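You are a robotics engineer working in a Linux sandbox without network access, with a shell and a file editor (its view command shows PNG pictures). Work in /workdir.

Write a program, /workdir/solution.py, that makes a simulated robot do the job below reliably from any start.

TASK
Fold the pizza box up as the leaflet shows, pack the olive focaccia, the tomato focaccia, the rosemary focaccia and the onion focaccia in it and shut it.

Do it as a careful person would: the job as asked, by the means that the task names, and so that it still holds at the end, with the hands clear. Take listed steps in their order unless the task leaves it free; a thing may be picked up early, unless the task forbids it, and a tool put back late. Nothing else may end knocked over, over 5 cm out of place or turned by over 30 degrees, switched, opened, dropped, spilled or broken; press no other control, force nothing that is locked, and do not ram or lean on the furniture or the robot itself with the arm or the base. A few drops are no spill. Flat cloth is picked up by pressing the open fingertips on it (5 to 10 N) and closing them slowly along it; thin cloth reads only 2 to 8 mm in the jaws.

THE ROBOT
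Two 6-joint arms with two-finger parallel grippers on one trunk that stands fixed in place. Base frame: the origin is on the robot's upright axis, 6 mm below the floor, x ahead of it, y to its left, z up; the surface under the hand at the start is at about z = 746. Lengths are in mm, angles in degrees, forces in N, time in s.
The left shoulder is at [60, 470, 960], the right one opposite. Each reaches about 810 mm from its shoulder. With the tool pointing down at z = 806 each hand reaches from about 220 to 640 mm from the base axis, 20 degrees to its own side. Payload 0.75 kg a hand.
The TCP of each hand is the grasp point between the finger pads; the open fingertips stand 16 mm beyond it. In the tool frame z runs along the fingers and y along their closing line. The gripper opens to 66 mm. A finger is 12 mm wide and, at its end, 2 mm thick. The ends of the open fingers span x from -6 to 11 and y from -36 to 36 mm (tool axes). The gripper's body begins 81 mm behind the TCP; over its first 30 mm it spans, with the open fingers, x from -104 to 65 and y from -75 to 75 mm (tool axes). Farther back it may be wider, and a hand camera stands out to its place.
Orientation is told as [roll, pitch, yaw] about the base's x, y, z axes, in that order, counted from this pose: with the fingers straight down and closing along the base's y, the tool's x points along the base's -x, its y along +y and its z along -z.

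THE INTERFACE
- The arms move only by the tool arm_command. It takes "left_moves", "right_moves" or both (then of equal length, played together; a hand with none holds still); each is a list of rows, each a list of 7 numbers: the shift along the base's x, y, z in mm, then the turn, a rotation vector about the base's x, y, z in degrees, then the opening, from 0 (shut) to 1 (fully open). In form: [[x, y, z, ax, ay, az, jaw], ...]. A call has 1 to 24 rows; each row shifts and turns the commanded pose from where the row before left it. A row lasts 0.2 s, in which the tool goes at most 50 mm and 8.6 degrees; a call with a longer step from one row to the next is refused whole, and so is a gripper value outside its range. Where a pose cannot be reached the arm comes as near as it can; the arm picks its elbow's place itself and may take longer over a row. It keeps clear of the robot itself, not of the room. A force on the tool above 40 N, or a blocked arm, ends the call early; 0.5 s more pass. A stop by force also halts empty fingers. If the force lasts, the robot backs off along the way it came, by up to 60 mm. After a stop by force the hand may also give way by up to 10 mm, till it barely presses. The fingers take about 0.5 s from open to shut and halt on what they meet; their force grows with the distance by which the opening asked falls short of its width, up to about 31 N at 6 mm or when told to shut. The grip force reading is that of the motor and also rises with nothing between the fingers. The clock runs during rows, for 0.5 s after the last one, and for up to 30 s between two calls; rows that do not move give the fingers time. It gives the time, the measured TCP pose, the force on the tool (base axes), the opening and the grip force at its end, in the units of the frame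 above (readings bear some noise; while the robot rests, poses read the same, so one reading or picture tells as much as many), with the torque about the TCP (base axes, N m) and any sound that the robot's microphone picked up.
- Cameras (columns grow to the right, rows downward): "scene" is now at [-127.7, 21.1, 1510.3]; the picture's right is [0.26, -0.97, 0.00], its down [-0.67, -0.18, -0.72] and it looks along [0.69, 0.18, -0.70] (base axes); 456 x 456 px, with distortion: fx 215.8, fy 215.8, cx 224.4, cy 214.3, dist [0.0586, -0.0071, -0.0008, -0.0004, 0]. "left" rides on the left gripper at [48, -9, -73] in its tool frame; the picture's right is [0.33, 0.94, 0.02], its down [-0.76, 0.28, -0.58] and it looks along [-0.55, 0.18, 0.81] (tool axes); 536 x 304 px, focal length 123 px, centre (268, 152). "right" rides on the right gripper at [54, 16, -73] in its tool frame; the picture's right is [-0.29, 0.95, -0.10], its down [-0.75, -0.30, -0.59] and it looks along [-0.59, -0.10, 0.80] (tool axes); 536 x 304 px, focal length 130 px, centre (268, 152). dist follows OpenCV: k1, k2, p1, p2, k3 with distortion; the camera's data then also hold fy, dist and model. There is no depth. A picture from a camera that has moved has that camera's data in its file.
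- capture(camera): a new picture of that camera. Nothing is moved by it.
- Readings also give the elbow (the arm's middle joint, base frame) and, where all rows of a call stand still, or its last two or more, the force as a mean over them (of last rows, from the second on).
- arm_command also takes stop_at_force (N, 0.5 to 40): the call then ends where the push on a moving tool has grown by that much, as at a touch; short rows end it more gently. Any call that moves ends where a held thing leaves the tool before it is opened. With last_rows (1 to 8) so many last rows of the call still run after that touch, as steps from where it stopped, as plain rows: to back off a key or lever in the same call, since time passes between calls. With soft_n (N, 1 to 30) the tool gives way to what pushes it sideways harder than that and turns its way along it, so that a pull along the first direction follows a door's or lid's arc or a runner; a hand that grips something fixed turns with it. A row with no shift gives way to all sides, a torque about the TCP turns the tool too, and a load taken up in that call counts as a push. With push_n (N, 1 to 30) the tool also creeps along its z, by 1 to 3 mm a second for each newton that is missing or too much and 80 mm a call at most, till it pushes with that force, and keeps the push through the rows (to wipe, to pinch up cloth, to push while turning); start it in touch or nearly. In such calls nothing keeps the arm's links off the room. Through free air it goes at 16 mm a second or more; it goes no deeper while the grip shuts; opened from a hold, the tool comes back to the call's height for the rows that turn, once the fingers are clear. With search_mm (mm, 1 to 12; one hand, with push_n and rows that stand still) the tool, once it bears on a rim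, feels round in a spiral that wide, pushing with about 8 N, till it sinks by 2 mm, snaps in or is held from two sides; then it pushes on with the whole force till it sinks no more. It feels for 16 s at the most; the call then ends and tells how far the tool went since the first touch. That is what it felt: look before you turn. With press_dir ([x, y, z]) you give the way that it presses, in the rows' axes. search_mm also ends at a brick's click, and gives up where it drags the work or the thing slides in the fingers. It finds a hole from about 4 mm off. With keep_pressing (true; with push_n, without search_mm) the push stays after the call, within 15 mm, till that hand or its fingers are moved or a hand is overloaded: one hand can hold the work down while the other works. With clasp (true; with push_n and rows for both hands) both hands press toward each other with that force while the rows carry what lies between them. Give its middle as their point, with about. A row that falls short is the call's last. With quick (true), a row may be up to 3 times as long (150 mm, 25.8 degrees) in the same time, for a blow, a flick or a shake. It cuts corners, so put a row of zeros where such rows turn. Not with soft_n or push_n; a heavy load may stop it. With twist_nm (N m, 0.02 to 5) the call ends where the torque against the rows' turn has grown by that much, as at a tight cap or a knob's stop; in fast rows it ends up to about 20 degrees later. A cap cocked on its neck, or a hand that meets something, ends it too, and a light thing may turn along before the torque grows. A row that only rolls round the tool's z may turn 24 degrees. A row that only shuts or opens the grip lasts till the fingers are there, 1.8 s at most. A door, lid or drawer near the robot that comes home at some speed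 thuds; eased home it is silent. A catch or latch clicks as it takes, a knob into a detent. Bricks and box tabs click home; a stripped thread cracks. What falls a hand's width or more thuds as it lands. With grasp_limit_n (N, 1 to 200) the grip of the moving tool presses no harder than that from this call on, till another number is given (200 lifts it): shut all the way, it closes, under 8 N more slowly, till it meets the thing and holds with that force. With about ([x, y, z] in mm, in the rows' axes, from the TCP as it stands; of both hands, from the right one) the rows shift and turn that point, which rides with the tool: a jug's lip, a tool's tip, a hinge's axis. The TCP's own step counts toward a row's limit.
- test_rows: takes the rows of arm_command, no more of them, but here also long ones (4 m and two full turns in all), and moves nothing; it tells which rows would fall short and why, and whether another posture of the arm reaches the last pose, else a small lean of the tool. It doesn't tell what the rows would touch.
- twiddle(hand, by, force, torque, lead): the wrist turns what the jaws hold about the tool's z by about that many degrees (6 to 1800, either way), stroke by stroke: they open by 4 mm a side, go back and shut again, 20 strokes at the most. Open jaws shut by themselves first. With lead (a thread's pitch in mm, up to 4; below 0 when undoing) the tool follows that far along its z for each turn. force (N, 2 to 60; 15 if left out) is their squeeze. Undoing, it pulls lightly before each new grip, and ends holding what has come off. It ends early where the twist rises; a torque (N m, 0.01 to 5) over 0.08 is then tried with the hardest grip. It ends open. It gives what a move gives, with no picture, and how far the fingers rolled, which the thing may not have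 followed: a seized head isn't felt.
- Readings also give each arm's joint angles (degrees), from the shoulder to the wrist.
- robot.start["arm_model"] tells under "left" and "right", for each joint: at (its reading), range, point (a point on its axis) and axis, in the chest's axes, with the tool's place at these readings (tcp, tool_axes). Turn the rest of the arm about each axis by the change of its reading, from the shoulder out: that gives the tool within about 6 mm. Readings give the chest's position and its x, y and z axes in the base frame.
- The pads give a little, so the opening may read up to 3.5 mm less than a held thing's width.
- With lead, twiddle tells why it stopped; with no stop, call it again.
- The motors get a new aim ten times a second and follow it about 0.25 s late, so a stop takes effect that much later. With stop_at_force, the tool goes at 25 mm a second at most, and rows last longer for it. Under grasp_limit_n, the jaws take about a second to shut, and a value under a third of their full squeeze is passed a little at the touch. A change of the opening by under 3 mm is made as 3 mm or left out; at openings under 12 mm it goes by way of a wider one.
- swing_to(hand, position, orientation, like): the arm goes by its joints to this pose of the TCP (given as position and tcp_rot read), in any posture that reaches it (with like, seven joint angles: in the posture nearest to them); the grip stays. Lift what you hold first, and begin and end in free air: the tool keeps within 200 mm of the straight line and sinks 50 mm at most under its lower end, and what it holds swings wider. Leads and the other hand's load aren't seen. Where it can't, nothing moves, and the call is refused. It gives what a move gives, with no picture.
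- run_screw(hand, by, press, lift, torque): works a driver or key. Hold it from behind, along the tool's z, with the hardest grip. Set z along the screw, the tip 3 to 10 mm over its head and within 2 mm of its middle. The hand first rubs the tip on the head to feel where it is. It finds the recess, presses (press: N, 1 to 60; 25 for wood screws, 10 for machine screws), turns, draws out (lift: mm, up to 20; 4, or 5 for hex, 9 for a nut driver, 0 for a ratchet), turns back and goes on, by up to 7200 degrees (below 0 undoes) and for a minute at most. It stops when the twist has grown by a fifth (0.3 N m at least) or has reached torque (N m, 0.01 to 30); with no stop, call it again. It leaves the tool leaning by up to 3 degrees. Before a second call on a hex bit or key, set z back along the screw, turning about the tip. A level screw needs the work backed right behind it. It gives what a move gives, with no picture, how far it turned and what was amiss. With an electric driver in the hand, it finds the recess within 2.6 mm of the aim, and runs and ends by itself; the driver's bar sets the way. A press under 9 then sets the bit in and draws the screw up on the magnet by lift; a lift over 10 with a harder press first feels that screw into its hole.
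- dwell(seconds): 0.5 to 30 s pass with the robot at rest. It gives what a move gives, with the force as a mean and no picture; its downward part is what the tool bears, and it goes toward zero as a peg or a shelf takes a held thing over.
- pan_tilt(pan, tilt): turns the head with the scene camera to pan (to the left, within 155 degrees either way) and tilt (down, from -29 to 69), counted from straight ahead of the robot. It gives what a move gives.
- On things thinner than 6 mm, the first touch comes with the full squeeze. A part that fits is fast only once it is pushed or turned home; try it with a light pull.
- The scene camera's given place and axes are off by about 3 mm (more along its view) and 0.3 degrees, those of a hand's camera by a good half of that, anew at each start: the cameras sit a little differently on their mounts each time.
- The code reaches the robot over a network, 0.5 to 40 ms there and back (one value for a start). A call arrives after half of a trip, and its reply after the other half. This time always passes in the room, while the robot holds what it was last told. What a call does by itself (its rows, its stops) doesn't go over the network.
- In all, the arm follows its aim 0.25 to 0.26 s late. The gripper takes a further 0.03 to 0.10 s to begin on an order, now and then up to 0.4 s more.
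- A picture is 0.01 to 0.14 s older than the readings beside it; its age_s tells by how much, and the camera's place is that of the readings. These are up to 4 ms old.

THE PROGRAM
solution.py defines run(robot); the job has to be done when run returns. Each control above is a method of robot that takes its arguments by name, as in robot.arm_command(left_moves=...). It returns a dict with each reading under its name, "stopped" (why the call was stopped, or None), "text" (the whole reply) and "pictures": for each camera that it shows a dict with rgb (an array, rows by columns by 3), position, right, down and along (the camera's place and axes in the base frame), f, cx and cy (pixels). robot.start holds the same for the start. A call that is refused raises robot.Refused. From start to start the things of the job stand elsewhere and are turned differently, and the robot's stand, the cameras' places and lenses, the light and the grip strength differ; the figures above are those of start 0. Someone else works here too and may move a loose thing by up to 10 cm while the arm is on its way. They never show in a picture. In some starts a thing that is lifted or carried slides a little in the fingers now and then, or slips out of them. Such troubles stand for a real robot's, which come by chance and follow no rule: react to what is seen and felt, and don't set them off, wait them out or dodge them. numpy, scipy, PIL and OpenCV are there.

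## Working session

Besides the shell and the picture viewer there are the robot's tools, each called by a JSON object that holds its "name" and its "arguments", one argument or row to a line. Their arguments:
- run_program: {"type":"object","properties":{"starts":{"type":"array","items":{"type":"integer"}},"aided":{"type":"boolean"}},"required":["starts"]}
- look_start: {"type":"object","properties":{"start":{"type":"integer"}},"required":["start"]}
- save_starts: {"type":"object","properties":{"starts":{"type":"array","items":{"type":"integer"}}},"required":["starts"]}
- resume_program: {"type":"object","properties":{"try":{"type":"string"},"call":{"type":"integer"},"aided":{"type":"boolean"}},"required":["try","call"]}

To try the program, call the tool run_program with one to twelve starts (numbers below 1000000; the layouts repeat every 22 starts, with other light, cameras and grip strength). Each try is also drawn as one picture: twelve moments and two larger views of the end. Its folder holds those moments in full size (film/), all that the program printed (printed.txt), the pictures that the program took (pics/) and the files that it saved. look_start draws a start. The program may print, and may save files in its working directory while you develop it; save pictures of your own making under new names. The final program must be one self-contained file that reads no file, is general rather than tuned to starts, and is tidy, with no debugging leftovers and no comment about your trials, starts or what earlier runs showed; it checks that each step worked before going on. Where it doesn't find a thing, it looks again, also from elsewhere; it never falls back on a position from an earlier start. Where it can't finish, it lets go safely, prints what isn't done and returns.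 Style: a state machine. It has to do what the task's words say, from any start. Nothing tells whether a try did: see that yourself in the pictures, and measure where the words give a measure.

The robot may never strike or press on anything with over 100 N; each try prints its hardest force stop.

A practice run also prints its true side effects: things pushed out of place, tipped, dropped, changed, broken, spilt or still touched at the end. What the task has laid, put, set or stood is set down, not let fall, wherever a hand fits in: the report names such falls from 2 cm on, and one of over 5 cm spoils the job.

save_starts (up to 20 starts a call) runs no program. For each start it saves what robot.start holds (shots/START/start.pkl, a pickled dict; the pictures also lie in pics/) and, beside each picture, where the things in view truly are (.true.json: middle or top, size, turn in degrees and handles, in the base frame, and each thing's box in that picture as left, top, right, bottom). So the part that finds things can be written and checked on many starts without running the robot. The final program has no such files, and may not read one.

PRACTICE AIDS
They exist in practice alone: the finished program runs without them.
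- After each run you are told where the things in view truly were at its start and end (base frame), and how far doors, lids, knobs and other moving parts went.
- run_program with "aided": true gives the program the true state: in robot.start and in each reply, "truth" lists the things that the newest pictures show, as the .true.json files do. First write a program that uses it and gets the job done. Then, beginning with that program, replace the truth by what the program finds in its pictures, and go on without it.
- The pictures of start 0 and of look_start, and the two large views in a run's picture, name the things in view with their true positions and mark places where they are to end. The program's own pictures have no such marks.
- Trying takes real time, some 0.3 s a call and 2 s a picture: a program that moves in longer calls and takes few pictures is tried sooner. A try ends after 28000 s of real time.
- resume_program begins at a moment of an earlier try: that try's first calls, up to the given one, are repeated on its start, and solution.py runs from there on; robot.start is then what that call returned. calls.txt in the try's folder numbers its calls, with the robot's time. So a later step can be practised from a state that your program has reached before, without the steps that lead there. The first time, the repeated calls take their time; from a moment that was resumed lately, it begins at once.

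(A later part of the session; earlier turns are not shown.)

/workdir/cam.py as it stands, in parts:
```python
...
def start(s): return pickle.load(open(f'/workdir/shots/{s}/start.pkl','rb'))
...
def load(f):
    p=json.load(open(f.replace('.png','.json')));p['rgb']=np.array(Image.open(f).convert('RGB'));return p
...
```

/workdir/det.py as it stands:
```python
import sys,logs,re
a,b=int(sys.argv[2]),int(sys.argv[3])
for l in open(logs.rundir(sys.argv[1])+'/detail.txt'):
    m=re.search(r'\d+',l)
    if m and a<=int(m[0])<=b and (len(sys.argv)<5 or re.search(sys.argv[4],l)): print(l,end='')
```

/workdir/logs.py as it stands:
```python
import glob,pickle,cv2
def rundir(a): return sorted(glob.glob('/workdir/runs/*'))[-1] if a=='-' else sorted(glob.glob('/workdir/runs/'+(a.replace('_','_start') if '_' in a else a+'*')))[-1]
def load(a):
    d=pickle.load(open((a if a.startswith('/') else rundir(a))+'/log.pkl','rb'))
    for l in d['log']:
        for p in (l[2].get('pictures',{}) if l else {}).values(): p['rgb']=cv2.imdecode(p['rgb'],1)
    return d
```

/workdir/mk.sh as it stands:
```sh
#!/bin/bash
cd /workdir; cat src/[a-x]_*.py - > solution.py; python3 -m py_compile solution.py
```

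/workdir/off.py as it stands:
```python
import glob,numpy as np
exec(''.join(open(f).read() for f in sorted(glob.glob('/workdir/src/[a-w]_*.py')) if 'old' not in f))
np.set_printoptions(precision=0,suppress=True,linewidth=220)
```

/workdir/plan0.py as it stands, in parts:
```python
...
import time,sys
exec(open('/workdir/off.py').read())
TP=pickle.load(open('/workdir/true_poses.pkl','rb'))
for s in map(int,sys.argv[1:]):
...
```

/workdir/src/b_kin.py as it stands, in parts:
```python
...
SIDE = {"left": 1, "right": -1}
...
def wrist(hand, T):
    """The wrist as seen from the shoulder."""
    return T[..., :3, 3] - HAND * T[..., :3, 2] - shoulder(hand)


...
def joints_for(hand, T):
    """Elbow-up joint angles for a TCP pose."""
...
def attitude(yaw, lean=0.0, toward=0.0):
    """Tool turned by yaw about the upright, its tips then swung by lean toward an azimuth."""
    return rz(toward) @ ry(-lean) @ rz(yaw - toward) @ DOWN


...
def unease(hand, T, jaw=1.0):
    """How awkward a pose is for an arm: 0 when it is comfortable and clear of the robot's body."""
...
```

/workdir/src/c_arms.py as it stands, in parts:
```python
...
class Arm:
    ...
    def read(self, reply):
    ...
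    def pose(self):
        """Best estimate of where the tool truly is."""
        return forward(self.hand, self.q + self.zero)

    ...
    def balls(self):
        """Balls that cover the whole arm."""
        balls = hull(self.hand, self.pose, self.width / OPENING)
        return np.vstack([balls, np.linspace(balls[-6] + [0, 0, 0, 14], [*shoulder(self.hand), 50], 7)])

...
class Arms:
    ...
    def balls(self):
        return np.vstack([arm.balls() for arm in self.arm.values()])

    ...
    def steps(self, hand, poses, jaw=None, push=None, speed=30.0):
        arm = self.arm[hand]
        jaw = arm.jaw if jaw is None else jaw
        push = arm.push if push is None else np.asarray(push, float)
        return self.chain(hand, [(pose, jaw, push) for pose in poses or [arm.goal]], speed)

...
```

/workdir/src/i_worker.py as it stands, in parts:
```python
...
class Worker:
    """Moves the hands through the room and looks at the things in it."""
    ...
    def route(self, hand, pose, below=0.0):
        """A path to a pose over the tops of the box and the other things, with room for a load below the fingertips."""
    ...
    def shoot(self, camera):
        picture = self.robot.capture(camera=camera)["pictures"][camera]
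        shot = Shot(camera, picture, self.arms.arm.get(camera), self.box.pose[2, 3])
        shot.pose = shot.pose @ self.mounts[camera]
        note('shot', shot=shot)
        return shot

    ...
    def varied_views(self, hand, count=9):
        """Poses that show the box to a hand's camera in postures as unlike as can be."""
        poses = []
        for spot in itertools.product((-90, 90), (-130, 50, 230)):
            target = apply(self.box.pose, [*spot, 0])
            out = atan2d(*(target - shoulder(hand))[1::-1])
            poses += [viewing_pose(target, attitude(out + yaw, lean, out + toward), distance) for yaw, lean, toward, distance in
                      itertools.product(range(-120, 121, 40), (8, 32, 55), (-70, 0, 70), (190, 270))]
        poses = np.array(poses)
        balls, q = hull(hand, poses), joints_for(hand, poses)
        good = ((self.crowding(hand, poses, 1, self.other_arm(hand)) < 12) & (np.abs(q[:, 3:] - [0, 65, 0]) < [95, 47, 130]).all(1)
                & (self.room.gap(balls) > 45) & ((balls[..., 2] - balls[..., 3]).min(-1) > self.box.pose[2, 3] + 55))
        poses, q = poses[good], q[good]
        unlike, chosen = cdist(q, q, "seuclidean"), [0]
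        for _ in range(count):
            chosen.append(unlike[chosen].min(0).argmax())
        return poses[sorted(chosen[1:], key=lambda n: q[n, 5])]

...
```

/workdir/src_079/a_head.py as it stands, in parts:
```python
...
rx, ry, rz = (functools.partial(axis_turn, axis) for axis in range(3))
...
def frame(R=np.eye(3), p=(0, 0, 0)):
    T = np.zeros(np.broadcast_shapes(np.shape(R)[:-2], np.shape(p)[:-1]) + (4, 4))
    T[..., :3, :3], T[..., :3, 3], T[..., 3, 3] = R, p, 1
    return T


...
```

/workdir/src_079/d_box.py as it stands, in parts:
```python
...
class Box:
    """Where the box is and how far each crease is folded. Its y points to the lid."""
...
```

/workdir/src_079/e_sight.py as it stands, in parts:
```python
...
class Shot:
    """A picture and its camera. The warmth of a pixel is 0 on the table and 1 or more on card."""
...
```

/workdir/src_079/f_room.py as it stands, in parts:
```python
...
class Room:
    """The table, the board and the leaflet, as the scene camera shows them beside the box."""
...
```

```bash
cd /workdir && cat cam.py | head -40; cat > vv.py <<'E'
from cam import *
import time,sys
exec(open('/workdir/off.py').read())
TP=pickle.load(open('/workdir/true_poses.pkl','rb'))
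class R0: pass
for s in map(int,sys.argv[1:]):
    st=start(s);c,y=TP[s];b=Box(frame(rz(np.degrees(y)),c));sh=Shot('scene',st['pictures']['scene'],None,c[2])
    r=R0();r.start=st;W=Worker(r);W.box=b;W.room=Room(sh,b,W.arms.balls())
    def put(h,p): a=W.arms[h];a.goal=p;a.q=joints_for(h,p)
    park={h: frame(attitude(-25 * SIDE[h]), [310, 400 * SIDE[h], b.pose[2, 3] + 220]) for h in SIDE}
    for h in SIDE: put(h,park[h])
    o=f'{s}:'
    for h in SIDE:
        o+=' |'
        for p in [*W.varied_views(h),park[h]]:
            path=np.array(W.route(h,p,25));o+=f' {unease(h,p):.0f}/{unease(h,path).max():.0f}/{np.linalg.norm(wrist(h,path),axis=1).min():.0f}';put(h,p)
    print(o)
E
python3 vv.py 0 1 2 4 6 14
```

```text
import numpy as np, cv2, pickle, json, glob
def ray(p,uv):
    uv=np.asarray(uv,float).reshape(-1,2)
    K=np.array([[p['f'],0,p['cx']],[0,p.get('fy',p['f']),p['cy']],[0,0,1]])
    d=np.array(p.get('dist',np.zeros(5)),float)
    n=cv2.undistortPoints(uv.reshape(-1,1,2),K,d).reshape(-1,2)
    A=np.array([p['right'],p['down'],p['along']])
    return np.c_[n,np.ones(len(n))]@A
def hit(p,uv,z):
    r=ray(p,uv);o=np.array(p['position'])
    return o+r*((z-o[2])/r[:,2])[:,None]
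def proj(p,X):
    X=np.asarray(X,float).reshape(-1,3)
    A=np.array([p['right'],p['down'],p['along']])
    c=(X-np.array(p['position']))@A.T
    x=c[:,0]/c[:,2];y=c[:,1]/c[:,2]
    k1,k2,p1,p2,k3=p.get('dist',np.zeros(5))
    r2=x*x+y*y;g=1+k1*r2+k2*r2*r2+k3*r2**3
    xd=x*g+2*p1*x*y+p2*(r2+2*x*x);yd=y*g+p1*(r2+2*y*y)+2*p2*x*y
    return np.c_[p['f']*xd+p['cx'],p.get('fy',p['f'])*yd+p['cy']]
def start(s): return pickle.load(open(f'/workdir/shots/{s}/start.pkl','rb'))
def truth(s):
    T={}
    for f in glob.glob(f'/workdir/shots/{s}/pics/*.true.json'):
        for t in json.load(open(f))['things']: T[t['name']]=t
    return T
from PIL import Image
def load(f):
    p=json.load(open(f.replace('.png','.json')));p['rgb']=np.array(Image.open(f).convert('RGB'));return p
def tri(obs):
    A=np.zeros((3,3));b=np.zeros(3)
    for p,uv in obs:
        r=ray(p,uv)[0];r/=np.linalg.norm(r);M=np.eye(3)-np.outer(r,r);A+=M;b+=M@np.array(p['position'])
    return np.linalg.solve(A,b)
0: | 0/0/333 1/1/358 11/11/173 8/8/179 12/12/179 0/12/304 0/0/304 0/0/366 0/0/283 0/0/283 | 0/0/333 5/5/451 0/5/479 7/7/482 9/9/500 7/9/500 8/8/442 0/8/424 0/0/514 0/0/333
1: | 0/0/320 10/10/320 10/10/175 0/10/175 8/8/178 0/8/178 10/10/418 0/10/373 0/0/353 0/0/328 | 11/11/328 5/11/453 0/5/482 0/0/380 0/0/380 11/11/418 9/13/464 0/9/438 0/0/330 0/0/328
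2: | 0/0/300 9/9/300 0/9/262 12/12/171 0/12/171 0/0/425 0/0/446 2/2/513 0/2/312 0/0/312 | 0/0/323 0/0/421 10/10/411 0/11/271 5/5/271 0/5/271 10/10/271 4/10/442 0/4/449 0/0/323
4: | 0/0/317 5/5/317 2/5/190 0/0/202 0/0/212 0/0/388 10/10/447 11/11/474 0/11/330 0/0/330 | 10/10/331 7/10/456 3/7/441 0/3/373 0/0/373 5/5/455 7/7/460 0/7/440 7/7/441 0/7/331
6: | 0/0/324 2/2/350 6/6/183 0/6/183 0/0/204 11/11/204 0/12/394 0/0/430 0/0/326 0/0/324 | 0/0/324 7/7/458 0/7/486 0/0/403 9/9/403 0/9/334 2/2/334 0/2/438 2/2/453 0/2/324
14: | 0/0/331 0/0/331 0/0/333 0/0/203 0/0/203 0/0/203 9/9/203 0/9/413 0/0/331 0/0/331 | 0/0/334 11/11/372 1/11/442 8/8/296 10/10/298 9/10/177 0/9/177 0/0/422 1/1/422 0/1/334
```

```bash
cd /workdir && sed -i 's/self.other_arm(hand)) < 12)/self.other_arm(hand)) < 9)/' src/i_worker.py && ./mk.sh <<'E'

def trial():
    QUIET[0]=1;steps()
E
```

```text
(no output)
```

{"name": "run_program", "arguments": {
  "starts": [0,1,2,4],
  "aided": true
}}

```text
start 0: the program ran to its end; ended at 709 s after 361 calls; force stops 0; side effects: focaccia board was pushed out of place; focaccia box is still touched; focaccia box front is still touched; focaccia box inner is still touched; picture: runs/081_start0/film.png
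truly, at the start (base frame, mm): pizza box middle [386.0, 265.0, 748.0], turned -14.0 degrees; olive focaccia middle [342.0, -114.0, 770.0], turned -11.0 degrees; pizza box inside top [387.0, 267.0, 749.0], turned -14.0 degrees; tomato focaccia middle [394.0, -64.0, 770.0], turned 48.0 degrees; rosemary focaccia middle [465.0, -84.0, 770.0], turned -84.0 degrees; onion focaccia middle [404.0, -181.0, 770.0], turned -129.0 degrees; pizza box front wall middle [361.0, 163.0, 748.0], turned to -0.0 degrees (shut 90.0, open 0.0); pizza box wall top middle [354.0, 136.0, 748.0], turned to -0.0 degrees (shut 90.0, open 0.0); pizza box inner wall middle [348.0, 110.0, 748.0], turned to -0.0 degrees (shut 90.0, open 0.0); pizza box left front ear middle [239.0, 191.0, 748.0], turned to -0.0 degrees (shut 90.0, open 0.0); pizza box left side middle [264.0, 295.0, 748.0], turned to 0.0 degrees (shut 90.0, open 0.0); pizza box right front ear middle [483.0, 131.0, 748.0], turned to -0.0 degrees (shut 90.0, open 0.0); pizza box right side middle [508.0, 235.0, 748.0], turned to 0.0 degrees (shut 90.0, open 0.0); pizza box back wall middle [412.0, 368.0, 748.0], turned to -0.0 degrees (shut 90.0, open 0.0); serving board middle [404.0, -99.0, 753.0], turned 144.0 degrees; pizza box left back ear middle [290.0, 397.0, 748.0], turned to 0.0 degrees (shut 90.0, open 0.0)
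truly, at the end (base frame, mm): pizza box middle [319.0, 176.0, 748.0], turned 11.0 degrees; olive focaccia middle [365.0, -216.0, 770.0], turned 15.0 degrees; pizza box inside top [318.0, 178.0, 749.0], turned 11.0 degrees; rosemary focaccia middle [462.0, -135.0, 770.0], turned -57.0 degrees; onion focaccia middle [449.0, -249.0, 770.0], turned -103.0 degrees; pizza box wall top middle [333.0, 100.0, 797.0], turned to 74.1 degrees (shut 90.0, open 0.0); pizza box inner wall middle [328.0, 126.0, 802.0], turned to 3.3 degrees (shut 90.0, open 0.0); pizza box front wall middle [334.0, 96.0, 772.0], turned to 90.8 degrees (shut 90.0, open 0.0); pizza box back wall middle [299.0, 280.0, 748.0], turned to 0.0 degrees (shut 90.0, open 0.0); pizza box right front ear middle [405.0, 117.0, 774.0], turned to 98.0 degrees (shut 90.0, open 0.0); pizza box left side middle [216.0, 157.0, 772.0], turned to 82.8 degrees (shut 90.0, open 0.0); pizza box right side middle [420.0, 195.0, 772.0], turned to 86.5 degrees (shut 90.0, open 0.0); pizza box right back ear middle [405.0, 299.0, 772.0], turned to -10.9 degrees (shut 90.0, open 0.0); pizza box lid middle [280.0, 379.0, 748.0], turned to 0.0 degrees (shut 90.0, open 0.0); pizza box left lid wing middle [166.0, 360.0, 748.0], turned to -1.0 degrees (shut 90.0, open 0.0); pizza box right lid wing middle [393.0, 403.0, 748.0], turned to 0.8 degrees (shut 90.0, open 0.0)
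truly, parts that move: pizza box front wall turns from 90 (shut) to 0 (open) degrees: -0 at the start, -0.4 to 91.9 on the way, 90.8 at the end; pizza box wall top turns from 90 (shut) to 0 (open) degrees: -0 at the start, -0 to 116.5 on the way, 74.1 at the end; pizza box inner wall turns from 90 (shut) to 0 (open) degrees: -0 at the start, -0 to 13.3 on the way, 3.3 at the end; pizza box left front ear turns from 90 (shut) to 0 (open) degrees: -0 at the start, -9.4 to 149 on the way, 84.8 at the end; pizza box left side turns from 90 (shut) to 0 (open) degrees: 0 at the start, 0 to 139 on the way, 82.8 at the end; pizza box right front ear turns from 90 (shut) to 0 (open) degrees: -0 at the start, -27 to 148.2 on the way, 98 at the end; pizza box right side turns from 90 (shut) to 0 (open) degrees: 0 at the start, 0 to 146 on the way, 86.5 at the end; pizza box back wall turns from 90 (shut) to 0 (open) degrees: -0 at the start, -27.8 to 1.6 on the way, 0 at the end
#49 CAL off[6 -3 2] L[1 -0 0 -0 -3 0] R[1 0 -1 -3 0 -0] 0.48
#361 TROUBLE the right hand fell short of its goal [319 176]y11 top=74
['#326 DID 5 hook_inner @304 [315 179]y11 tilt2 back=-6 front=11 inner=1 top=66']

start 1: the program crashed; ended at 551 s after 261 calls; force stops 0; side effects: none; picture: runs/081_start1/film.png
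truly, at the start (base frame, mm): pizza box middle [329.0, 178.0, 740.0], turned -3.0 degrees; olive focaccia middle [541.0, -69.0, 762.0], turned 117.0 degrees; pizza box inside top [329.0, 180.0, 742.0], turned -3.0 degrees; tomato focaccia middle [457.0, -201.0, 762.0], turned 95.0 degrees; rosemary focaccia middle [576.0, -173.0, 762.0], turned 74.0 degrees; onion focaccia middle [447.0, -108.0, 762.0], turned -21.0 degrees; pizza box back wall middle [334.0, 284.0, 740.0], turned to -0.0 degrees (shut 90.0, open 0.0); pizza box right side middle [454.0, 171.0, 740.0], turned to 0.0 degrees (shut 90.0, open 0.0); serving board middle [504.0, -144.0, 745.0], turned -65.0 degrees; pizza box right back ear middle [460.0, 276.0, 740.0], turned to 0.0 degrees (shut 90.0, open 0.0); pizza box front wall middle [323.0, 73.0, 740.0], turned to -0.0 degrees (shut 90.0, open 0.0); pizza box right front ear middle [448.0, 64.0, 740.0], turned to -0.0 degrees (shut 90.0, open 0.0); pizza box wall top middle [321.0, 45.0, 740.0], turned to -0.0 degrees (shut 90.0, open 0.0); pizza box left side middle [203.0, 185.0, 740.0], turned to 0.0 degrees (shut 90.0, open 0.0); pizza box left back ear middle [209.0, 290.0, 740.0], turned to 0.0 degrees (shut 90.0, open 0.0); pizza box lid middle [340.0, 384.0, 740.0], turned to 0.0 degrees (shut 90.0, open 0.0)
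truly, at the end (base frame, mm): pizza box middle [320.0, 83.0, 740.0], turned -2.0 degrees; olive focaccia middle [541.0, -69.0, 762.0], turned 117.0 degrees; pizza box inside top [320.0, 84.0, 742.0], turned -2.0 degrees; tomato focaccia middle [457.0, -201.0, 762.0], turned 95.0 degrees; rosemary focaccia middle [576.0, -173.0, 762.0], turned 74.0 degrees; onion focaccia middle [447.0, -108.0, 762.0], turned -21.0 degrees; pizza box right side middle [424.0, 80.0, 764.0], turned to 82.9 degrees (shut 90.0, open 0.0); pizza box right back ear middle [429.0, 185.0, 764.0], turned to -4.8 degrees (shut 90.0, open 0.0); pizza box right front ear middle [393.0, -1.0, 768.0], turned to 83.6 degrees (shut 90.0, open 0.0); pizza box back wall middle [323.0, 189.0, 740.0], turned to -0.0 degrees (shut 90.0, open 0.0); pizza box front wall middle [317.0, -19.0, 754.0], turned to 34.2 degrees (shut 90.0, open 0.0); pizza box wall top middle [317.0, -41.0, 769.0], turned to 1.3 degrees (shut 90.0, open 0.0); pizza box inner wall middle [316.0, -63.0, 785.0], turned to 0.1 degrees (shut 90.0, open 0.0); pizza box right lid wing middle [441.0, 289.0, 740.0], turned to 0.0 degrees (shut 90.0, open 0.0); pizza box left front ear middle [240.0, 5.0, 770.0], turned to 87.7 degrees (shut 90.0, open 0.0); pizza box left side middle [213.0, 86.0, 764.0], turned to 77.9 degrees (shut 90.0, open 0.0)
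truly, parts that move: pizza box back wall turns from 90 (shut) to 0 (open) degrees: -0 at the start, -1.4 to 0.1 on the way, -0 at the end; pizza box right side turns from 90 (shut) to 0 (open) degrees: 0 at the start, 0 to 142.6 on the way, 82.9 at the end; pizza box right back ear turns from 90 (shut) to 0 (open) degrees: 0 at the start, -17.7 to 0 on the way, -4.8 at the end; pizza box front wall turns from 90 (shut) to 0 (open) degrees: -0 at the start, -0 to 67.3 on the way, 34.2 at the end; pizza box right front ear turns from 90 (shut) to 0 (open) degrees: -0 at the start, -17.7 to 148.5 on the way, 83.6 at the end; pizza box wall top turns from 90 (shut) to 0 (open) degrees: -0 at the start, -0 to 2.9 on the way, 1.3 at the end; pizza box left side turns from 90 (shut) to 0 (open) degrees: 0 at the start, 0 to 135 on the way, 77.9 at the end; pizza box left back ear turns from 90 (shut) to 0 (open) degrees: 0 at the start, -1.5 to 0.2 on the way, -1.3 at the end
#47 CAL off[-1 2 -1] L[0 0 0 -2 -0 -2] R[1 0 -0 -1 -1 -0] 0.50
['#249 DID 4 crease_front @221 [416 182]y7 back=0 ffe=84 front=35 ns=78']
Traceback (most recent call last):
  File "solution.py", line 1706, in run
    try: trial()
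         ~~~~~^^
  File "solution.py", line 1728, in trial
    QUIET[0]=1;steps()
               ~~~~~^^
  File "solution.py", line 1721, in steps
    J.shift(T);J.look();note(f'PUT {T[:2,3]}{atan2d(T[1,0],T[0,0]):.0f}')
               ~~~~~~^^
  File "solution.py", line 1173, in look
    self.arms.move(hand, *self.route(hand, self.lookout(hand)), jaw=1, push=ZERO)
    ~~~~~~~~~~~~~~^^^^^^^^^^^^^^^^^^^^^^^^^^^^^^^^^^^^^^^^^^^^^^^^^^^^^^^^^^^^^^^
  File "solution.py", line 364, in move
    self.play({hand: self.steps(hand, poses, jaw, push, speed)}, **options)
    ~~~~~~~~~^^^^^^^^^^^^^^^^^^^^^^^^^^^^^^^^^^^^^^^^^^^^^^^^^^^^^^^^^^^^^^
  File "solution.py", line 352, in play
    self.anchor(*SIDE)
    ~~~~~~~~~~~^^^^^^^
  File "solution.py", line 408, in anchor
    self.take(self.robot.swing_to(hand=hand, position=arm.command[:3, 3].tolist(), orientation=angles.tolist(),
              ~~~~~~~~~~~~~~~~~~~^^^^^^^^^^^^^^^^^^^^^^^^^^^^^^^^^^^^^^^^^^^^^^^^^^^^^^^^^^^^^^^^^^^^^^^^^^^^^^
  File "solution.py", line 1652, in f
    o=getattr(s.r,n)(**kw);s.n+=1
Refused: it found no way there; nothing moved

start 2: the program ran to its end; ended at 1107 s after 556 calls; force stops 0; side effects: none; picture: runs/081_start2/film.png
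truly, at the start (base frame, mm): pizza box middle [349.0, 39.0, 732.0], turned -9.0 degrees; olive focaccia middle [582.0, -261.0, 754.0], turned 118.0 degrees; pizza box inside top [349.0, 41.0, 734.0], turned -9.0 degrees; tomato focaccia middle [548.0, -138.0, 754.0], turned -117.0 degrees; rosemary focaccia middle [505.0, -203.0, 754.0], turned -36.0 degrees; onion focaccia middle [615.0, -192.0, 754.0], turned 158.0 degrees; pizza box back wall middle [365.0, 144.0, 732.0], turned to -0.0 degrees (shut 90.0, open 0.0); pizza box left side middle [225.0, 58.0, 732.0], turned to 0.0 degrees (shut 90.0, open 0.0); pizza box front wall middle [333.0, -66.0, 732.0], turned to -0.0 degrees (shut 90.0, open 0.0); pizza box right side middle [473.0, 20.0, 732.0], turned to 0.0 degrees (shut 90.0, open 0.0); pizza box left back ear middle [241.0, 162.0, 732.0], turned to 0.0 degrees (shut 90.0, open 0.0); pizza box right back ear middle [489.0, 124.0, 732.0], turned to 0.0 degrees (shut 90.0, open 0.0); pizza box wall top middle [329.0, -93.0, 732.0], turned to -0.0 degrees (shut 90.0, open 0.0); pizza box lid middle [380.0, 243.0, 732.0], turned to 0.0 degrees (shut 90.0, open 0.0); pizza box left front ear middle [209.0, -48.0, 732.0], turned to -0.0 degrees (shut 90.0, open 0.0); pizza box inner wall middle [325.0, -119.0, 732.0], turned to -0.0 degrees (shut 90.0, open 0.0)
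truly, at the end (base frame, mm): pizza box inside top [381.0, 17.0, 734.0], turned -3.0 degrees; pizza box wall top middle [376.0, -63.0, 780.0], turned to 91.2 degrees (shut 90.0, open 0.0); pizza box lid flap middle [377.0, -55.0, 764.0], turned to 88.0 degrees (shut 90.0, open 0.0); pizza box front wall middle [376.0, -66.0, 757.0], turned to 89.4 degrees (shut 90.0, open 0.0); pizza box inner wall middle [376.0, -59.0, 757.0], turned to 87.9 degrees (shut 90.0, open 0.0); pizza box lid middle [381.0, 22.0, 782.0], turned to 91.4 degrees (shut 90.0, open 0.0); pizza box right side middle [482.0, 9.0, 757.0], turned to 89.6 degrees (shut 90.0, open 0.0); pizza box back wall middle [386.0, 98.0, 757.0], turned to 87.4 degrees (shut 90.0, open 0.0); pizza box left lid wing middle [287.0, 25.0, 764.0], turned to 99.5 degrees (shut 90.0, open 0.0); pizza box left side middle [279.0, 21.0, 757.0], turned to 89.5 degrees (shut 90.0, open 0.0); serving board middle [566.0, -195.0, 737.0], turned -31.0 degrees; leaflet middle [718.0, 218.0, 864.0], turned -85.0 degrees
truly, parts that move: pizza box back wall turns from 90 (shut) to 0 (open) degrees: -0 at the start, -1.5 to 90.7 on the way, 87.4 at the end; pizza box left side turns from 90 (shut) to 0 (open) degrees: 0 at the start, 0 to 146.2 on the way, 89.5 at the end; pizza box front wall turns from 90 (shut) to 0 (open) degrees: -0 at the start, -0 to 91 on the way, 89.4 at the end; pizza box right side turns from 90 (shut) to 0 (open) degrees: 0 at the start, 0 to 144 on the way, 89.6 at the end; pizza box left back ear turns from 90 (shut) to 0 (open) degrees: 0 at the start, -27.7 to 166.3 on the way, 90.7 at the end; pizza box right back ear turns from 90 (shut) to 0 (open) degrees: 0 at the start, -21.6 to 166.2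 on the way, 90.8 at the end; pizza box wall top turns from 90 (shut) to 0 (open) degrees: -0 at the start, -0 to 120.5 on the way, 91.2 at the end; pizza box lid turns from 90 (shut) to 0 (open) degrees: 0 at the start, -5.2 to 92.2 on the way, 91.4 at the end
#45 CAL off[6 3 2] L[0 0 -0 -2 -1 -5] R[1 0 -0 -1 -3 -0] 0.50
['#555 DID 14 shut_lid @519 [381 15]y-4 back=87 fbe=91 flap=88 lid=91']

start 4: the program ran to its end; ended at 806 s after 412 calls; force stops 0; side effects: focaccia box front is still touched; focaccia box inner is still touched; picture: runs/081_start4/film.png
truly, at the start (base frame, mm): pizza box middle [447.0, 167.0, 746.0], turned -11.0 degrees; olive focaccia middle [276.0, -319.0, 766.0], turned 147.0 degrees; pizza box inside top [448.0, 169.0, 747.0], turned -11.0 degrees; tomato focaccia middle [362.0, -326.0, 766.0], turned 167.0 degrees; rosemary focaccia middle [384.0, -241.0, 766.0], turned 145.0 degrees; onion focaccia middle [286.0, -219.0, 766.0], turned 100.0 degrees; pizza box inner wall middle [416.0, 11.0, 746.0], turned to -0.0 degrees (shut 90.0, open 0.0); pizza box wall top middle [421.0, 37.0, 746.0], turned to -0.0 degrees (shut 90.0, open 0.0); pizza box left front ear middle [303.0, 87.0, 746.0], turned to -0.0 degrees (shut 90.0, open 0.0); pizza box front wall middle [426.0, 64.0, 746.0], turned to -0.0 degrees (shut 90.0, open 0.0); serving board middle [335.0, -274.0, 750.0], turned -4.0 degrees; pizza box left side middle [324.0, 192.0, 746.0], turned to 0.0 degrees (shut 90.0, open 0.0); pizza box right front ear middle [549.0, 37.0, 746.0], turned to -0.0 degrees (shut 90.0, open 0.0); pizza box right side middle [571.0, 142.0, 746.0], turned to 0.0 degrees (shut 90.0, open 0.0); pizza box left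 back ear middle [345.0, 295.0, 746.0], turned to 0.0 degrees (shut 90.0, open 0.0); pizza box back wall middle [469.0, 271.0, 746.0], turned to -0.0 degrees (shut 90.0, open 0.0)
truly, at the end (base frame, mm): pizza box middle [385.0, 60.0, 746.0], turned -2.0 degrees; olive focaccia middle [276.0, -319.0, 766.0], turned 147.0 degrees; pizza box inside top [385.0, 62.0, 747.0], turned -2.0 degrees; tomato focaccia middle [362.0, -326.0, 766.0], turned 167.0 degrees; rosemary focaccia middle [384.0, -241.0, 766.0], turned 145.0 degrees; onion focaccia middle [286.0, -219.0, 766.0], turned 100.0 degrees; pizza box inner wall middle [382.0, -15.0, 772.0], turned to 100.8 degrees (shut 90.0, open 0.0); pizza box front wall middle [382.0, -21.0, 770.0], turned to 89.6 degrees (shut 90.0, open 0.0); pizza box wall top middle [382.0, -18.0, 795.0], turned to 79.7 degrees (shut 90.0, open 0.0); pizza box left side middle [283.0, 65.0, 770.0], turned to 88.8 degrees (shut 90.0, open 0.0); pizza box lid flap middle [396.0, 312.0, 887.0], turned to -1.3 degrees (shut 90.0, open 0.0); pizza box right side middle [487.0, 56.0, 770.0], turned to 88.8 degrees (shut 90.0, open 0.0); pizza box left back ear middle [313.0, 139.0, 771.0], turned to 95.6 degrees (shut 90.0, open 0.0); pizza box lid middle [393.0, 238.0, 826.0], turned to 0.0 degrees (shut 90.0, open 0.0); pizza box right lid wing middle [493.0, 225.0, 841.0], turned to 76.7 degrees (shut 90.0, open 0.0); pizza box right back ear middle [463.0, 134.0, 771.0], turned to 93.7 degrees (shut 90.0, open 0.0)
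truly, parts that move: pizza box inner wall turns from 90 (shut) to 0 (open) degrees: -0 at the start, -0 to 109.2 on the way, 100.8 at the end; pizza box wall top turns from 90 (shut) to 0 (open) degrees: -0 at the start, -0 to 119 on the way, 79.7 at the end; pizza box left front ear turns from 90 (shut) to 0 (open) degrees: -0 at the start, -13.9 to 154 on the way, 87.8 at the end; pizza box front wall turns from 90 (shut) to 0 (open) degrees: -0 at the start, -0 to 91.8 on the way, 89.6 at the end; pizza box left side turns from 90 (shut) to 0 (open) degrees: 0 at the start, 0 to 141.2 on the way, 88.8 at the end; pizza box right front ear turns from 90 (shut) to 0 (open) degrees: -0 at the start, -11.6 to 151.3 on the way, 89.6 at the end; pizza box right side turns from 90 (shut) to 0 (open) degrees: 0 at the start, 0 to 140.1 on the way, 88.8 at the end; pizza box left back ear turns from 90 (shut) to 0 (open) degrees: 0 at the start, -13.9 to 165.3 on the way, 95.6 at the end
#47 CAL off[-0 4 1] L[0 0 0 -2 0 -2] R[-0 -0 0 1 -1 2] 0.48
['#412 DID 10 fold_wing @390 [385 60]y-3 back=40 fw=77 lid=0']
```

```bash
cd /workdir && python3 det.py 081_0 0 400 'PUT|DID|!!|TROU|side grip' | cut -c1-260; python3 det.py 081_1 0 400 'PUT|DID|!!|TROU|side grip' | cut -c1-260; python3 lg.py 081_1 255 262 | cut -c1-300
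```

```text
#80 PUT [320 210]12 [314 212]y11
#115 DID 0 fold_side @81 [314 213]y11 fbe=-11 ffe=-11 fs=85
#119 side grip l[103 35 22] off[-1 0 -2] F[0 0 1] w2 cost=23.8 [310 216]y8
#129 PUT [400 120]-24 [393 131]y-27
#167 DID 1 fold_side @130 [395 136]y-28 nbe=-0 nfe=-0 ns=80
#173 side grip l[106 37 24] off[2 1 0] F[-0 0 1] w2 cost=25.4 [396 137]y-28
#182 PUT [330 200]-18 [324 204]y-19
#205 DID 2 fold_front_ear @183 [325 204]y-19 ffe=85
#210 side grip l[104 1 25] off[-0 0 1] F[-3 0 3] w2 cost=1.2 [323 205]y-19 fs=82
#218 PUT [370 230]18 [362 234]y19 fs=83 nfe=1
#243 DID 3 fold_front_ear @219 [365 231]y19 nfe=86 ns=74
#248 side grip l[105 1 23] off[1 0 -1] F[1 -0 2] w2 cost=0.8 [364 231]y19
#258 PUT [310 240]0 [303 241]y1
#289 DID 4 crease_front @259 [302 246]y-3 tilt2 back=-6 ffe=85 fs=85 front=35 inner=1 lid=3 top=1
#294 side grip l[104 1 23] off[-0 0 -1] F[2 -1 -0] w2 cost=1.1 [301 246]y-3 tilt2 fs=84
#303 PUT [330 160]12 [324 163]y12 tilt2
#326 DID 5 hook_inner @304 [315 179]y11 tilt2 back=-6 front=11 inner=1 top=66
!! 343 right hand out of reach, approached as far as the arm can row 1 (row 1: the arm can't take that pose from this posture; short by 13.0 mm and 4.0 degrees)
!! 345 right hand out of reach, approached as far as the arm can row 1 (row 1: the arm can't take that pose from this posture; short by 11.0 mm and 8.0 degrees)
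!! 347 right hand out of reach, approached as far as the arm can row 1 (row 1: the arm can't take that pose from this posture; short by 11.0 mm and 8.0 degrees)
!! 349 right hand out of reach, approached as far as the arm can row 1 (row 1: the arm can't take that pose from this posture; short by 9.0 mm and 8.0 degrees)
!! 351 right hand out of reach, approached as far as the arm can row 1 (row 1: the arm can't take that pose from this posture; short by 15.0 mm and 8.0 degrees)
!! 353 right hand out of reach, approached as far as the arm can row 1 (row 1: the arm can't take that pose from this posture; short by 11.0 mm and 8.0 degrees)
!! 355 right hand out of reach, approached as far as the arm can row 1 (row 1: the arm can't take that pose from this posture; short by 12.0 mm and 8.0 degrees)
!! 357 right hand out of reach, approached as far as the arm can row 1 (row 1: the arm can't take that pose from this posture; short by 11.0 mm and 8.0 degrees)
!! 359 right hand out of reach, approached as far as the arm can row 1 (row 1: the arm can't take that pose from this posture; short by 12.0 mm and 8.0 degrees)
#361 TROUBLE the right hand fell short of its goal [319 176]y11 top=74
#90 DID 0 fold_side @55 [327 182]y-2 fbe=-5 ffe=-5 fs=83
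#94 side grip l[102 1 22] off[-2 0 -2] F[-0 0 2] w2 cost=3.0 [323 185]y-3 fs=84
#103 PUT [410 150]6 [408 152]y4 fs=83
#109 side grip l[103 4 21] off[-1 3 -3] F[2 -1 0] w2 cost=2.9 [405 153]y3 fs=84
#117 PUT [410 150]6 [408 152]y5 fs=83
#152 DID 1 fold_side @118 [414 154]y3 ns=78
#156 side grip l[103 35 23] off[-1 -1 -1] F[1 0 3] w2 cost=3.4 [411 155]y2 fs=84
#164 PUT [310 120]0 [309 122]y-1 fs=83
#185 DID 2 fold_front_ear @165 [311 121]y-2 ffe=85
#189 side grip l[101 1 22] off[-3 0 -2] F[-1 1 2] w2 cost=2.1 [306 123]y-3 fs=83
#198 PUT [410 180]6 [406 181]y4
#220 DID 3 fold_front_ear @199 [412 176]y4 nfe=89 ns=67
#249 DID 4 crease_front @221 [416 182]y7 back=0 ffe=84 front=35 ns=78
#254 side grip l[103 2 22] off[-1 2 -2] F[-1 0 2] w2 cost=2.3 [413 183]y6 fs=84
!! 260 stopped in row 6 (left hand) the arm was blocked (hand on the other arm); the commanded pose is now the measured one
255 arm L18 [104 0 26]r[-7 -15 -86]F[-2 6 2]w2 rF[1 -1 -2] [321 83 740] fs=85 fbe=-5 front=34 ffe=84 top=1 ns=78 nbe=-1 nfe=88
256 arm L1 [104 -0 26]r[-8 -15 -86]F[-2 4 2]w2 rF[0 -2 -2] [320 83 740]
257 arm L1 [105 0 25]r[-7 -16 -87]F[3 2 9]w2 rF[0 -0 -2] [320 83 740]
258 arm L2 [104 -0 25]r[-8 -16 -86]F[-1 3 2]w40 rF[0 -1 -3] [320 83 740] fs=83
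259 arm L7 [100 9 77]r[-10 -14 -86]F[2 1 -10]w40 rF[-1 -2 7] [320 83 740]
260 arm L24 [100 20 118]r[-13 -9 -85]F[2 -1 0]w66 rF[1 0 1] [320 83 740]
```

```bash
cd /workdir && python3 det.py 081_2 0 600 'PUT|DID|!!|TROU|PACK|piece' | cut -c1-200; python3 det.py 081_4 0 389 'PUT|DID|!!|TROU' | cut -c1-200;python3 det.py 081_4 390 420
```

```text
#75 PUT [330 160]0 [328 158]y-1
#112 DID 0 fold_side @76 [327 158]y-1 fbe=-7 ffe=-7 fs=83
#124 PUT [420 80]-6 [413 81]y-10 fs=84
#160 DID 1 fold_side @125 [416 83]y-10 nbe=-11 nfe=-11 ns=85
#184 DID 2 fold_front_ear @161 [418 81]y-10 ffe=86
#207 DID 3 fold_front_ear @185 [419 81]y-10 nfe=89
#235 DID 4 crease_front @208 [424 87]y-7 back=-0 front=35 inner=1 top=1
#250 PUT [390 0]0 [383 -4]y-0
#272 DID 5 hook_inner @251 [377 16]y-2 front=10 inner=1 top=68
!! 294 stopped in row 2 (right hand) the held thing left the tool; the commanded pose is now the measured one
!! 304 heard click, click
#313 DID 6 roll_inner @273 [378 14]y-2 ffe=90 fs=89 front=90 inner=97 nfe=90 ns=89 top=82
#332 DID 7 fold_back_ear @314 [379 15]y-2 fbe=95
#346 DID 8 fold_back_ear @333 [379 15]y-2 nbe=96
#359 DID 9 raise_back @347 [380 13]y-2 back=40 lid=0
#381 DID 10 fold_wing @360 [380 15]y-3 back=40 fw=98
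#406 DID 11 fold_wing @382 [382 16]y-4 back=40 nw=100
#419 DID 12 fold_flap @407 [381 16]y-4 back=32 flap=69
#426 piece err[-2 -1 -1] -2 [381 14]y-4
#448 PACKED to[37 40 12]1 [381 14]y-3
#452 piece err[-4 2 -1] -1 [381 14]y-4
#469 PACKED ol[-37 43 12]1 to[37 40 12]1 [381 14]y-3
#473 piece err[-2 -0 -1] -13 [381 15]y-4
#491 PACKED ol[-37 43 12]1 to[37 40 12]1 on[38 -28 12]-0 [381 14]y-3
#495 piece err[93 104 -1] 77 [381 15]y-4
#498 piece err[3 -2 -1] 1 [381 14]y-3
#513 PACKED ol[-37 43 12]1 to[37 40 12]1 ro[-35 -32 12]1 on[38 -28 12]-0 [381 14]y-3
#518 DID 13 pack @420 [381 14]y-3
#555 DID 14 shut_lid @519 [381 15]y-4 back=87 fbe=91 flap=88 lid=91
#77 PUT [340 170]0 [341 168]y-2
#114 DID 0 fold_side @78 [338 172]y0 fbe=-1 ffe=-0 fs=81
#128 PUT [420 80]-6 [419 80]y-9 fs=81
#166 DID 1 fold_side @129 [421 82]y-10 nbe=-0 nfe=-0 ns=82
#191 DID 2 fold_front_ear @167 [423 81]y-10 ffe=87
#215 DID 3 fold_front_ear @192 [426 79]y-10 nfe=89
#242 DID 4 crease_front @216 [435 86]y-6 back=-0 front=34 inner=1 ns=82 top=1
#256 PUT [390 80]0 [388 79]y-0
#279 DID 5 hook_inner @257 [381 94]y-1 front=10 inner=1 top=67
#292 PUT [390 60]0 [386 61]y-4 fs=82
!! 317 stopped in row 2 (right hand) the held thing left the tool; the commanded pose is now the measured one
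!! 318 stopped (right hand) the held thing left the tool; the commanded pose is now the measured one
!! 321 stopped in row 2 (right hand) the held thing left the tool; the commanded pose is now the measured one
#341 DID 6 roll_inner @293 [388 60]y-4 ffe=90 fs=88 front=90 inner=108 nfe=88 ns=88 top=70
#359 DID 7 fold_back_ear @342 [387 57]y-3 fbe=94 inner=107
#374 DID 8 fold_back_ear @360 [387 57]y-3 inner=106 nbe=96
!! 384 heard click, click
#389 DID 9 raise_back @375 [389 56]y-3 back=40 lid=0
#393 pinch l[121 203 101] off[-1 -0 -1] F[1 0 1] w2 [389 56]y-3
#396 twisted l[84 192 116] off[1 2 -1] F[4 -1 -2] w2 [388 57]y-3 back=42 fw=122 flap=-10 lid=-2
#406 flat l[53 206 102] off[2 1 4] F[-4 3 4] w30 [385 61]y-2 back=31 fw=132 flap=-1 lid=7
#412 DID 10 fold_wing @390 [385 60]y-3 back=40 fw=77 lid=0
```

View /workdir/runs/081_start0/film.png

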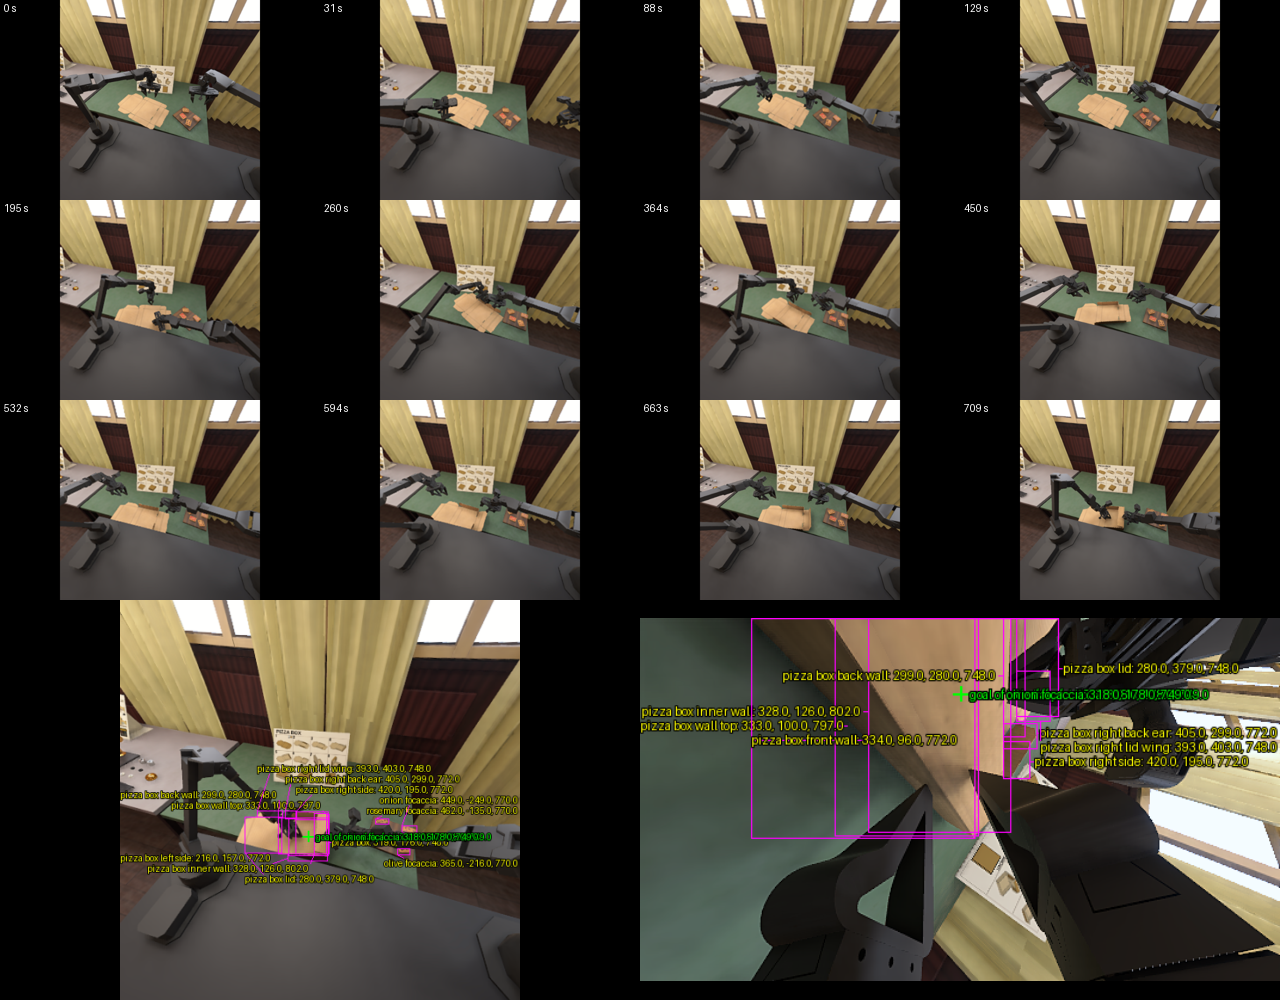

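```bash
cd /workdir && cat lg.py; cat > bd.py <<'E'
import logs,sys,numpy as np
L=logs.load(sys.argv[1])['log'];last={}
for i,l in enumerate(L):
    for t in (l[2].get('truth',[]) if l else []):
        if 'box' in t['name']: continue
        c=np.array(t.get('centre',[0,0,0]))
        if t['name'] in last and np.linalg.norm(c-last[t['name']])>3: print(i+1,t['name'],c.round(),round(t['yaw']))
        if t['name'] not in last or np.linalg.norm(c-last[t['name']])>3: last[t['name']]=c
E
python3 bd.py 081_0 | grep -v focac | head -20
```

```text
import sys,pickle,glob,numpy as np
np.set_printoptions(precision=0,suppress=True,linewidth=220)
exec(open('src/a_head.py').read()+open('src/b_kin.py').read())
import logs;L=logs.load(sys.argv[1])['log'];said={}
short=lambda k:''.join(w[0] for w in k.split()) if ' ' in k else k
for i in range(int(sys.argv[2])-1,min(len(L),int(sys.argv[3]))):
    n,kw,o,last,pose,ang=L[i][:6];t=f'{i+1} {n[:3]}'
    for h in SIDE:
        if h+'_moves' in kw or kw.get('hand')==h:
            T=frame(Rotation.from_euler('xyz',last[h+'_tcp_rot'],degrees=True).as_matrix()@DOWN,last[h+'_position'])
            t+=f" {h[0].upper()}{len(kw.get(h+'_moves',[]))} {apply((inverse(pose) if pose is not None else np.eye(4))@T,TIP)}r{np.array(last[h+'_tcp_rot'])}F{np.array(last[h+'_force'])}w{last[h+'_grip_width']:.0f}"
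            if len(sys.argv)>4: t+=f" q{np.delete(last[h+'_joint angles'],2)}"
        else: t+=f" {h[0]}F{np.array(last[h+'_force'])}"
    ch={k:v for k,v in ang.items() if abs(v-said.get(k,0))>=1};said.update(ch)
    t+=(f' {pose[:3,3]} ' if pose is not None else '')+' '.join(f'{short(k)}={v:.0f}' for k,v in ch.items())
    print(' '.join(t.replace('. ',' ').replace('.]',']').split()).replace('[ ','['))
305 serving board [ 413. -175.  753.] 170
```

```bash
cd /workdir && python3 lg.py 081_0 298 312 q | cut -c1-200; python3 lg.py 081_0 338 346 q | cut -c1-200; python3 plan0.py 0 1 3 5 7 9 13 15 18 19
```

```text
298 arm L7 [104 6 92]r[-8 2 -78]F[0 0 -2]w40 q[35 32 82 4 72 -44] rF[-2 -5 -1] [324 163 751] front=35 top=1 inner=1 nfe=85 ns=74 ffe=85 fs=84 back=-6 lid=2 fbe=-11
299 arm L23 [21 179 228]r[-24 -12 14]F[2 -0 1]w66 q[16 -30 134 18 54 20] rF[-1 -4 -0] [324 163 751]
300 arm lF[2 -0 1] R12 [31 -123 195]r[27 -11 7]F[-3 -5 -1]w66 q[54 34 64 13 56 40] [324 163 751]
301 cap lF[2 -0 1] rF[-3 -5 -1] [324 163 751]
302 cap lF[2 -0 1] rF[-3 -5 -1] [324 163 751]
303 cap lF[2 -0 1] rF[-3 -5 -1] [324 163 751]
304 dwe lF[2 -0 1] rF[-2 -5 -1] [324 163 751]
305 arm lF[2 0 -0] R16 [-2 -201 70]r[47 -7 -0]F[2 3 -2]w0 q[44 30 108 86 28 -34] [324 163 751] back=-2
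306 arm lF[1 0 1] R6 [12 -168 31]r[47 -7 -1]F[-1 -3 1]w0 q[47 39 100 90 25 -36] [324 166 751]
307 arm lF[2 -1 1] R1 [10 -168 29]r[46 -6 -0]F[-0 0 1]w0 q[47 39 100 89 26 -35] [323 167 751]
308 arm L23 [-3 -73 65]r[-53 -5 18]F[-2 2 1]w0 q[46 22 131 142 30 -76] rF[-1 -2 1] [323 167 751] back=-6
309 arm L6 [5 -114 30]r[-53 -5 18]F[-1 2 2]w0 q[48 32 122 146 30 -78] rF[-1 -2 1] [323 167 751]
310 arm L1 [7 -116 33]r[-53 -5 18]F[0 0 -2]w0 q[48 32 122 146 29 -78] rF[-1 -1 -0] [323 167 751]
311 arm L1 [7 -116 34]r[-53 -5 18]F[0 -1 0]w0 q[48 32 122 145 30 -78] rF[-1 -2 1] [323 167 751]
312 arm L7 [8 -123 9]r[-52 -5 19]F[-2 7 15]w0 q[48 37 119 148 30 -80] R7 [10 -163 25]r[46 -7 -0]F[-1 -5 -1]w0 q[48 40 99 90 25 -36] [324 168 750] front=3 top=42 inner=13 back=-5
338 arm lF[-2 0 17] R8 [-1 -97 45]r[51 -13 -11]F[1 -2 -4]w66 q[61 41 96 150 11 -81] [319 175 748] front=41 top=66 inner=1 nfe=85 ns=74 ffe=85 fs=84 nw=-1 fbe=-11
339 arm lF[-3 3 20] R4 [-0 -94 54]r[56 -11 -13]F[3 -1 -3]w66 q[61 41 98 155 18 -84] [319 175 748] front=57
340 arm lF[0 2 16] R4 [1 -83 61]r[63 -9 -14]F[-1 -9 3]w66 q[61 43 98 158 26 -85] [319 175 748] front=89 top=60 ffe=95
341 arm lF[-2 4 18] R4 [2 -89 56]r[69 -7 -15]F[1 -5 1]w45 q[60 45 100 160 35 -86] [318 176 748] front=92 top=59 ns=75 ffe=108
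342 arm lF[-1 3 18] R6 [-3 -81 49]r[48 -14 -11]F[2 -6 -1]w42 q[64 42 91 130 4 -61] [318 176 748] top=64 inner=2 ns=78 ffe=100
343 arm lF[-2 2 18] R4 [-4 -80 49]r[47 -14 -10]F[1 -4 1]w42 q[64 42 91 116 3 -47] [318 176 748]
344 swi lF[-2 2 17] R0 [-3 -80 49]r[47 -14 -10]F[-0 -3 0]w42 q[64 42 91 114 3 -45] [318 176 748]
345 arm lF[-2 1 17] R6 [-3 -81 48]r[47 -14 -11]F[-0 -2 1]w40 q[64 42 91 113 2 -44] [318 176 748] front=90 top=67 ffe=99
346 swi lF[-1 2 16] R0 [-3 -82 48]r[46 -14 -11]F[-1 -1 3]w40 q[64 42 91 110 2 -41] [318 176 748] top=68 ns=79
0: (330,210,12) 9 (420,120,-6) 27 (350,180,-30) 21 (370,230,18) 8 (310,240,0) 3 0 (320,160,6) 9 (380,120,-6) 9 9 9 11 9 9 (300,60,0) 27 (390,190,-6) 3 [6s]
1: 2 (410,150,0) 19 (320,120,0) 0 (410,180,6) 3 3 (390,100,0) 0 3 4 4 (330,30,-6) 3 5 7 3 3 (380,50,0) 0 [6s]
3: 13 (420,50,0) 27 (320,120,0) 0 (400,190,12) 5 6 4 (370,110,-12) 6 8 8 (340,50,-6) 2 9 8 2 6 (380,90,0) 0 [6s]
5: (330,160,0) 0 (390,140,-30) 9 9 (420,160,0) 0 0 (380,100,-6) 2 5 4 4 4 (320,60,-12) 5 5 5 6 (380,130,0) 0 [7s]
7: 9 (390,170,-30) 25 (320,170,-6) 8 (410,190,6) 4 4 (310,140,0) 0 6 (390,90,0) 1 2 1 1 1 1 (300,70,0) 7 (380,180,0) 0 [9s]
9: (330,160,0) 0 (420,110,-6) 2 (390,90,0) 3 7 7 0 1 1 2 1 (380,0,0) 0 5 0 4 0 [6s]
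13: 9 (400,120,-24) 5 6 (420,160,0) 0 0 (390,70,0) 0 0 0 1 0 0 0 0 (360,10,6) 5 4 [6s]
15: (330,160,0) 0 (410,80,0) 22 (390,90,0) 3 7 8 0 1 1 2 (340,60,0) 0 0 (340,0,-6) 2 2 2 (380,100,0) 0 [6s]
18: 6 (390,140,-30) 9 8 (440,160,0) 2 0 0 (390,90,-12) 5 5 5 (340,30,-6) 2 2 3 2 3 (380,180,0) 0 [7s]
19: 2 (420,90,-6) 2 5 2 6 8 5 6 6 6 (380,0,0) 0 0 0 4 5 [7s]
```

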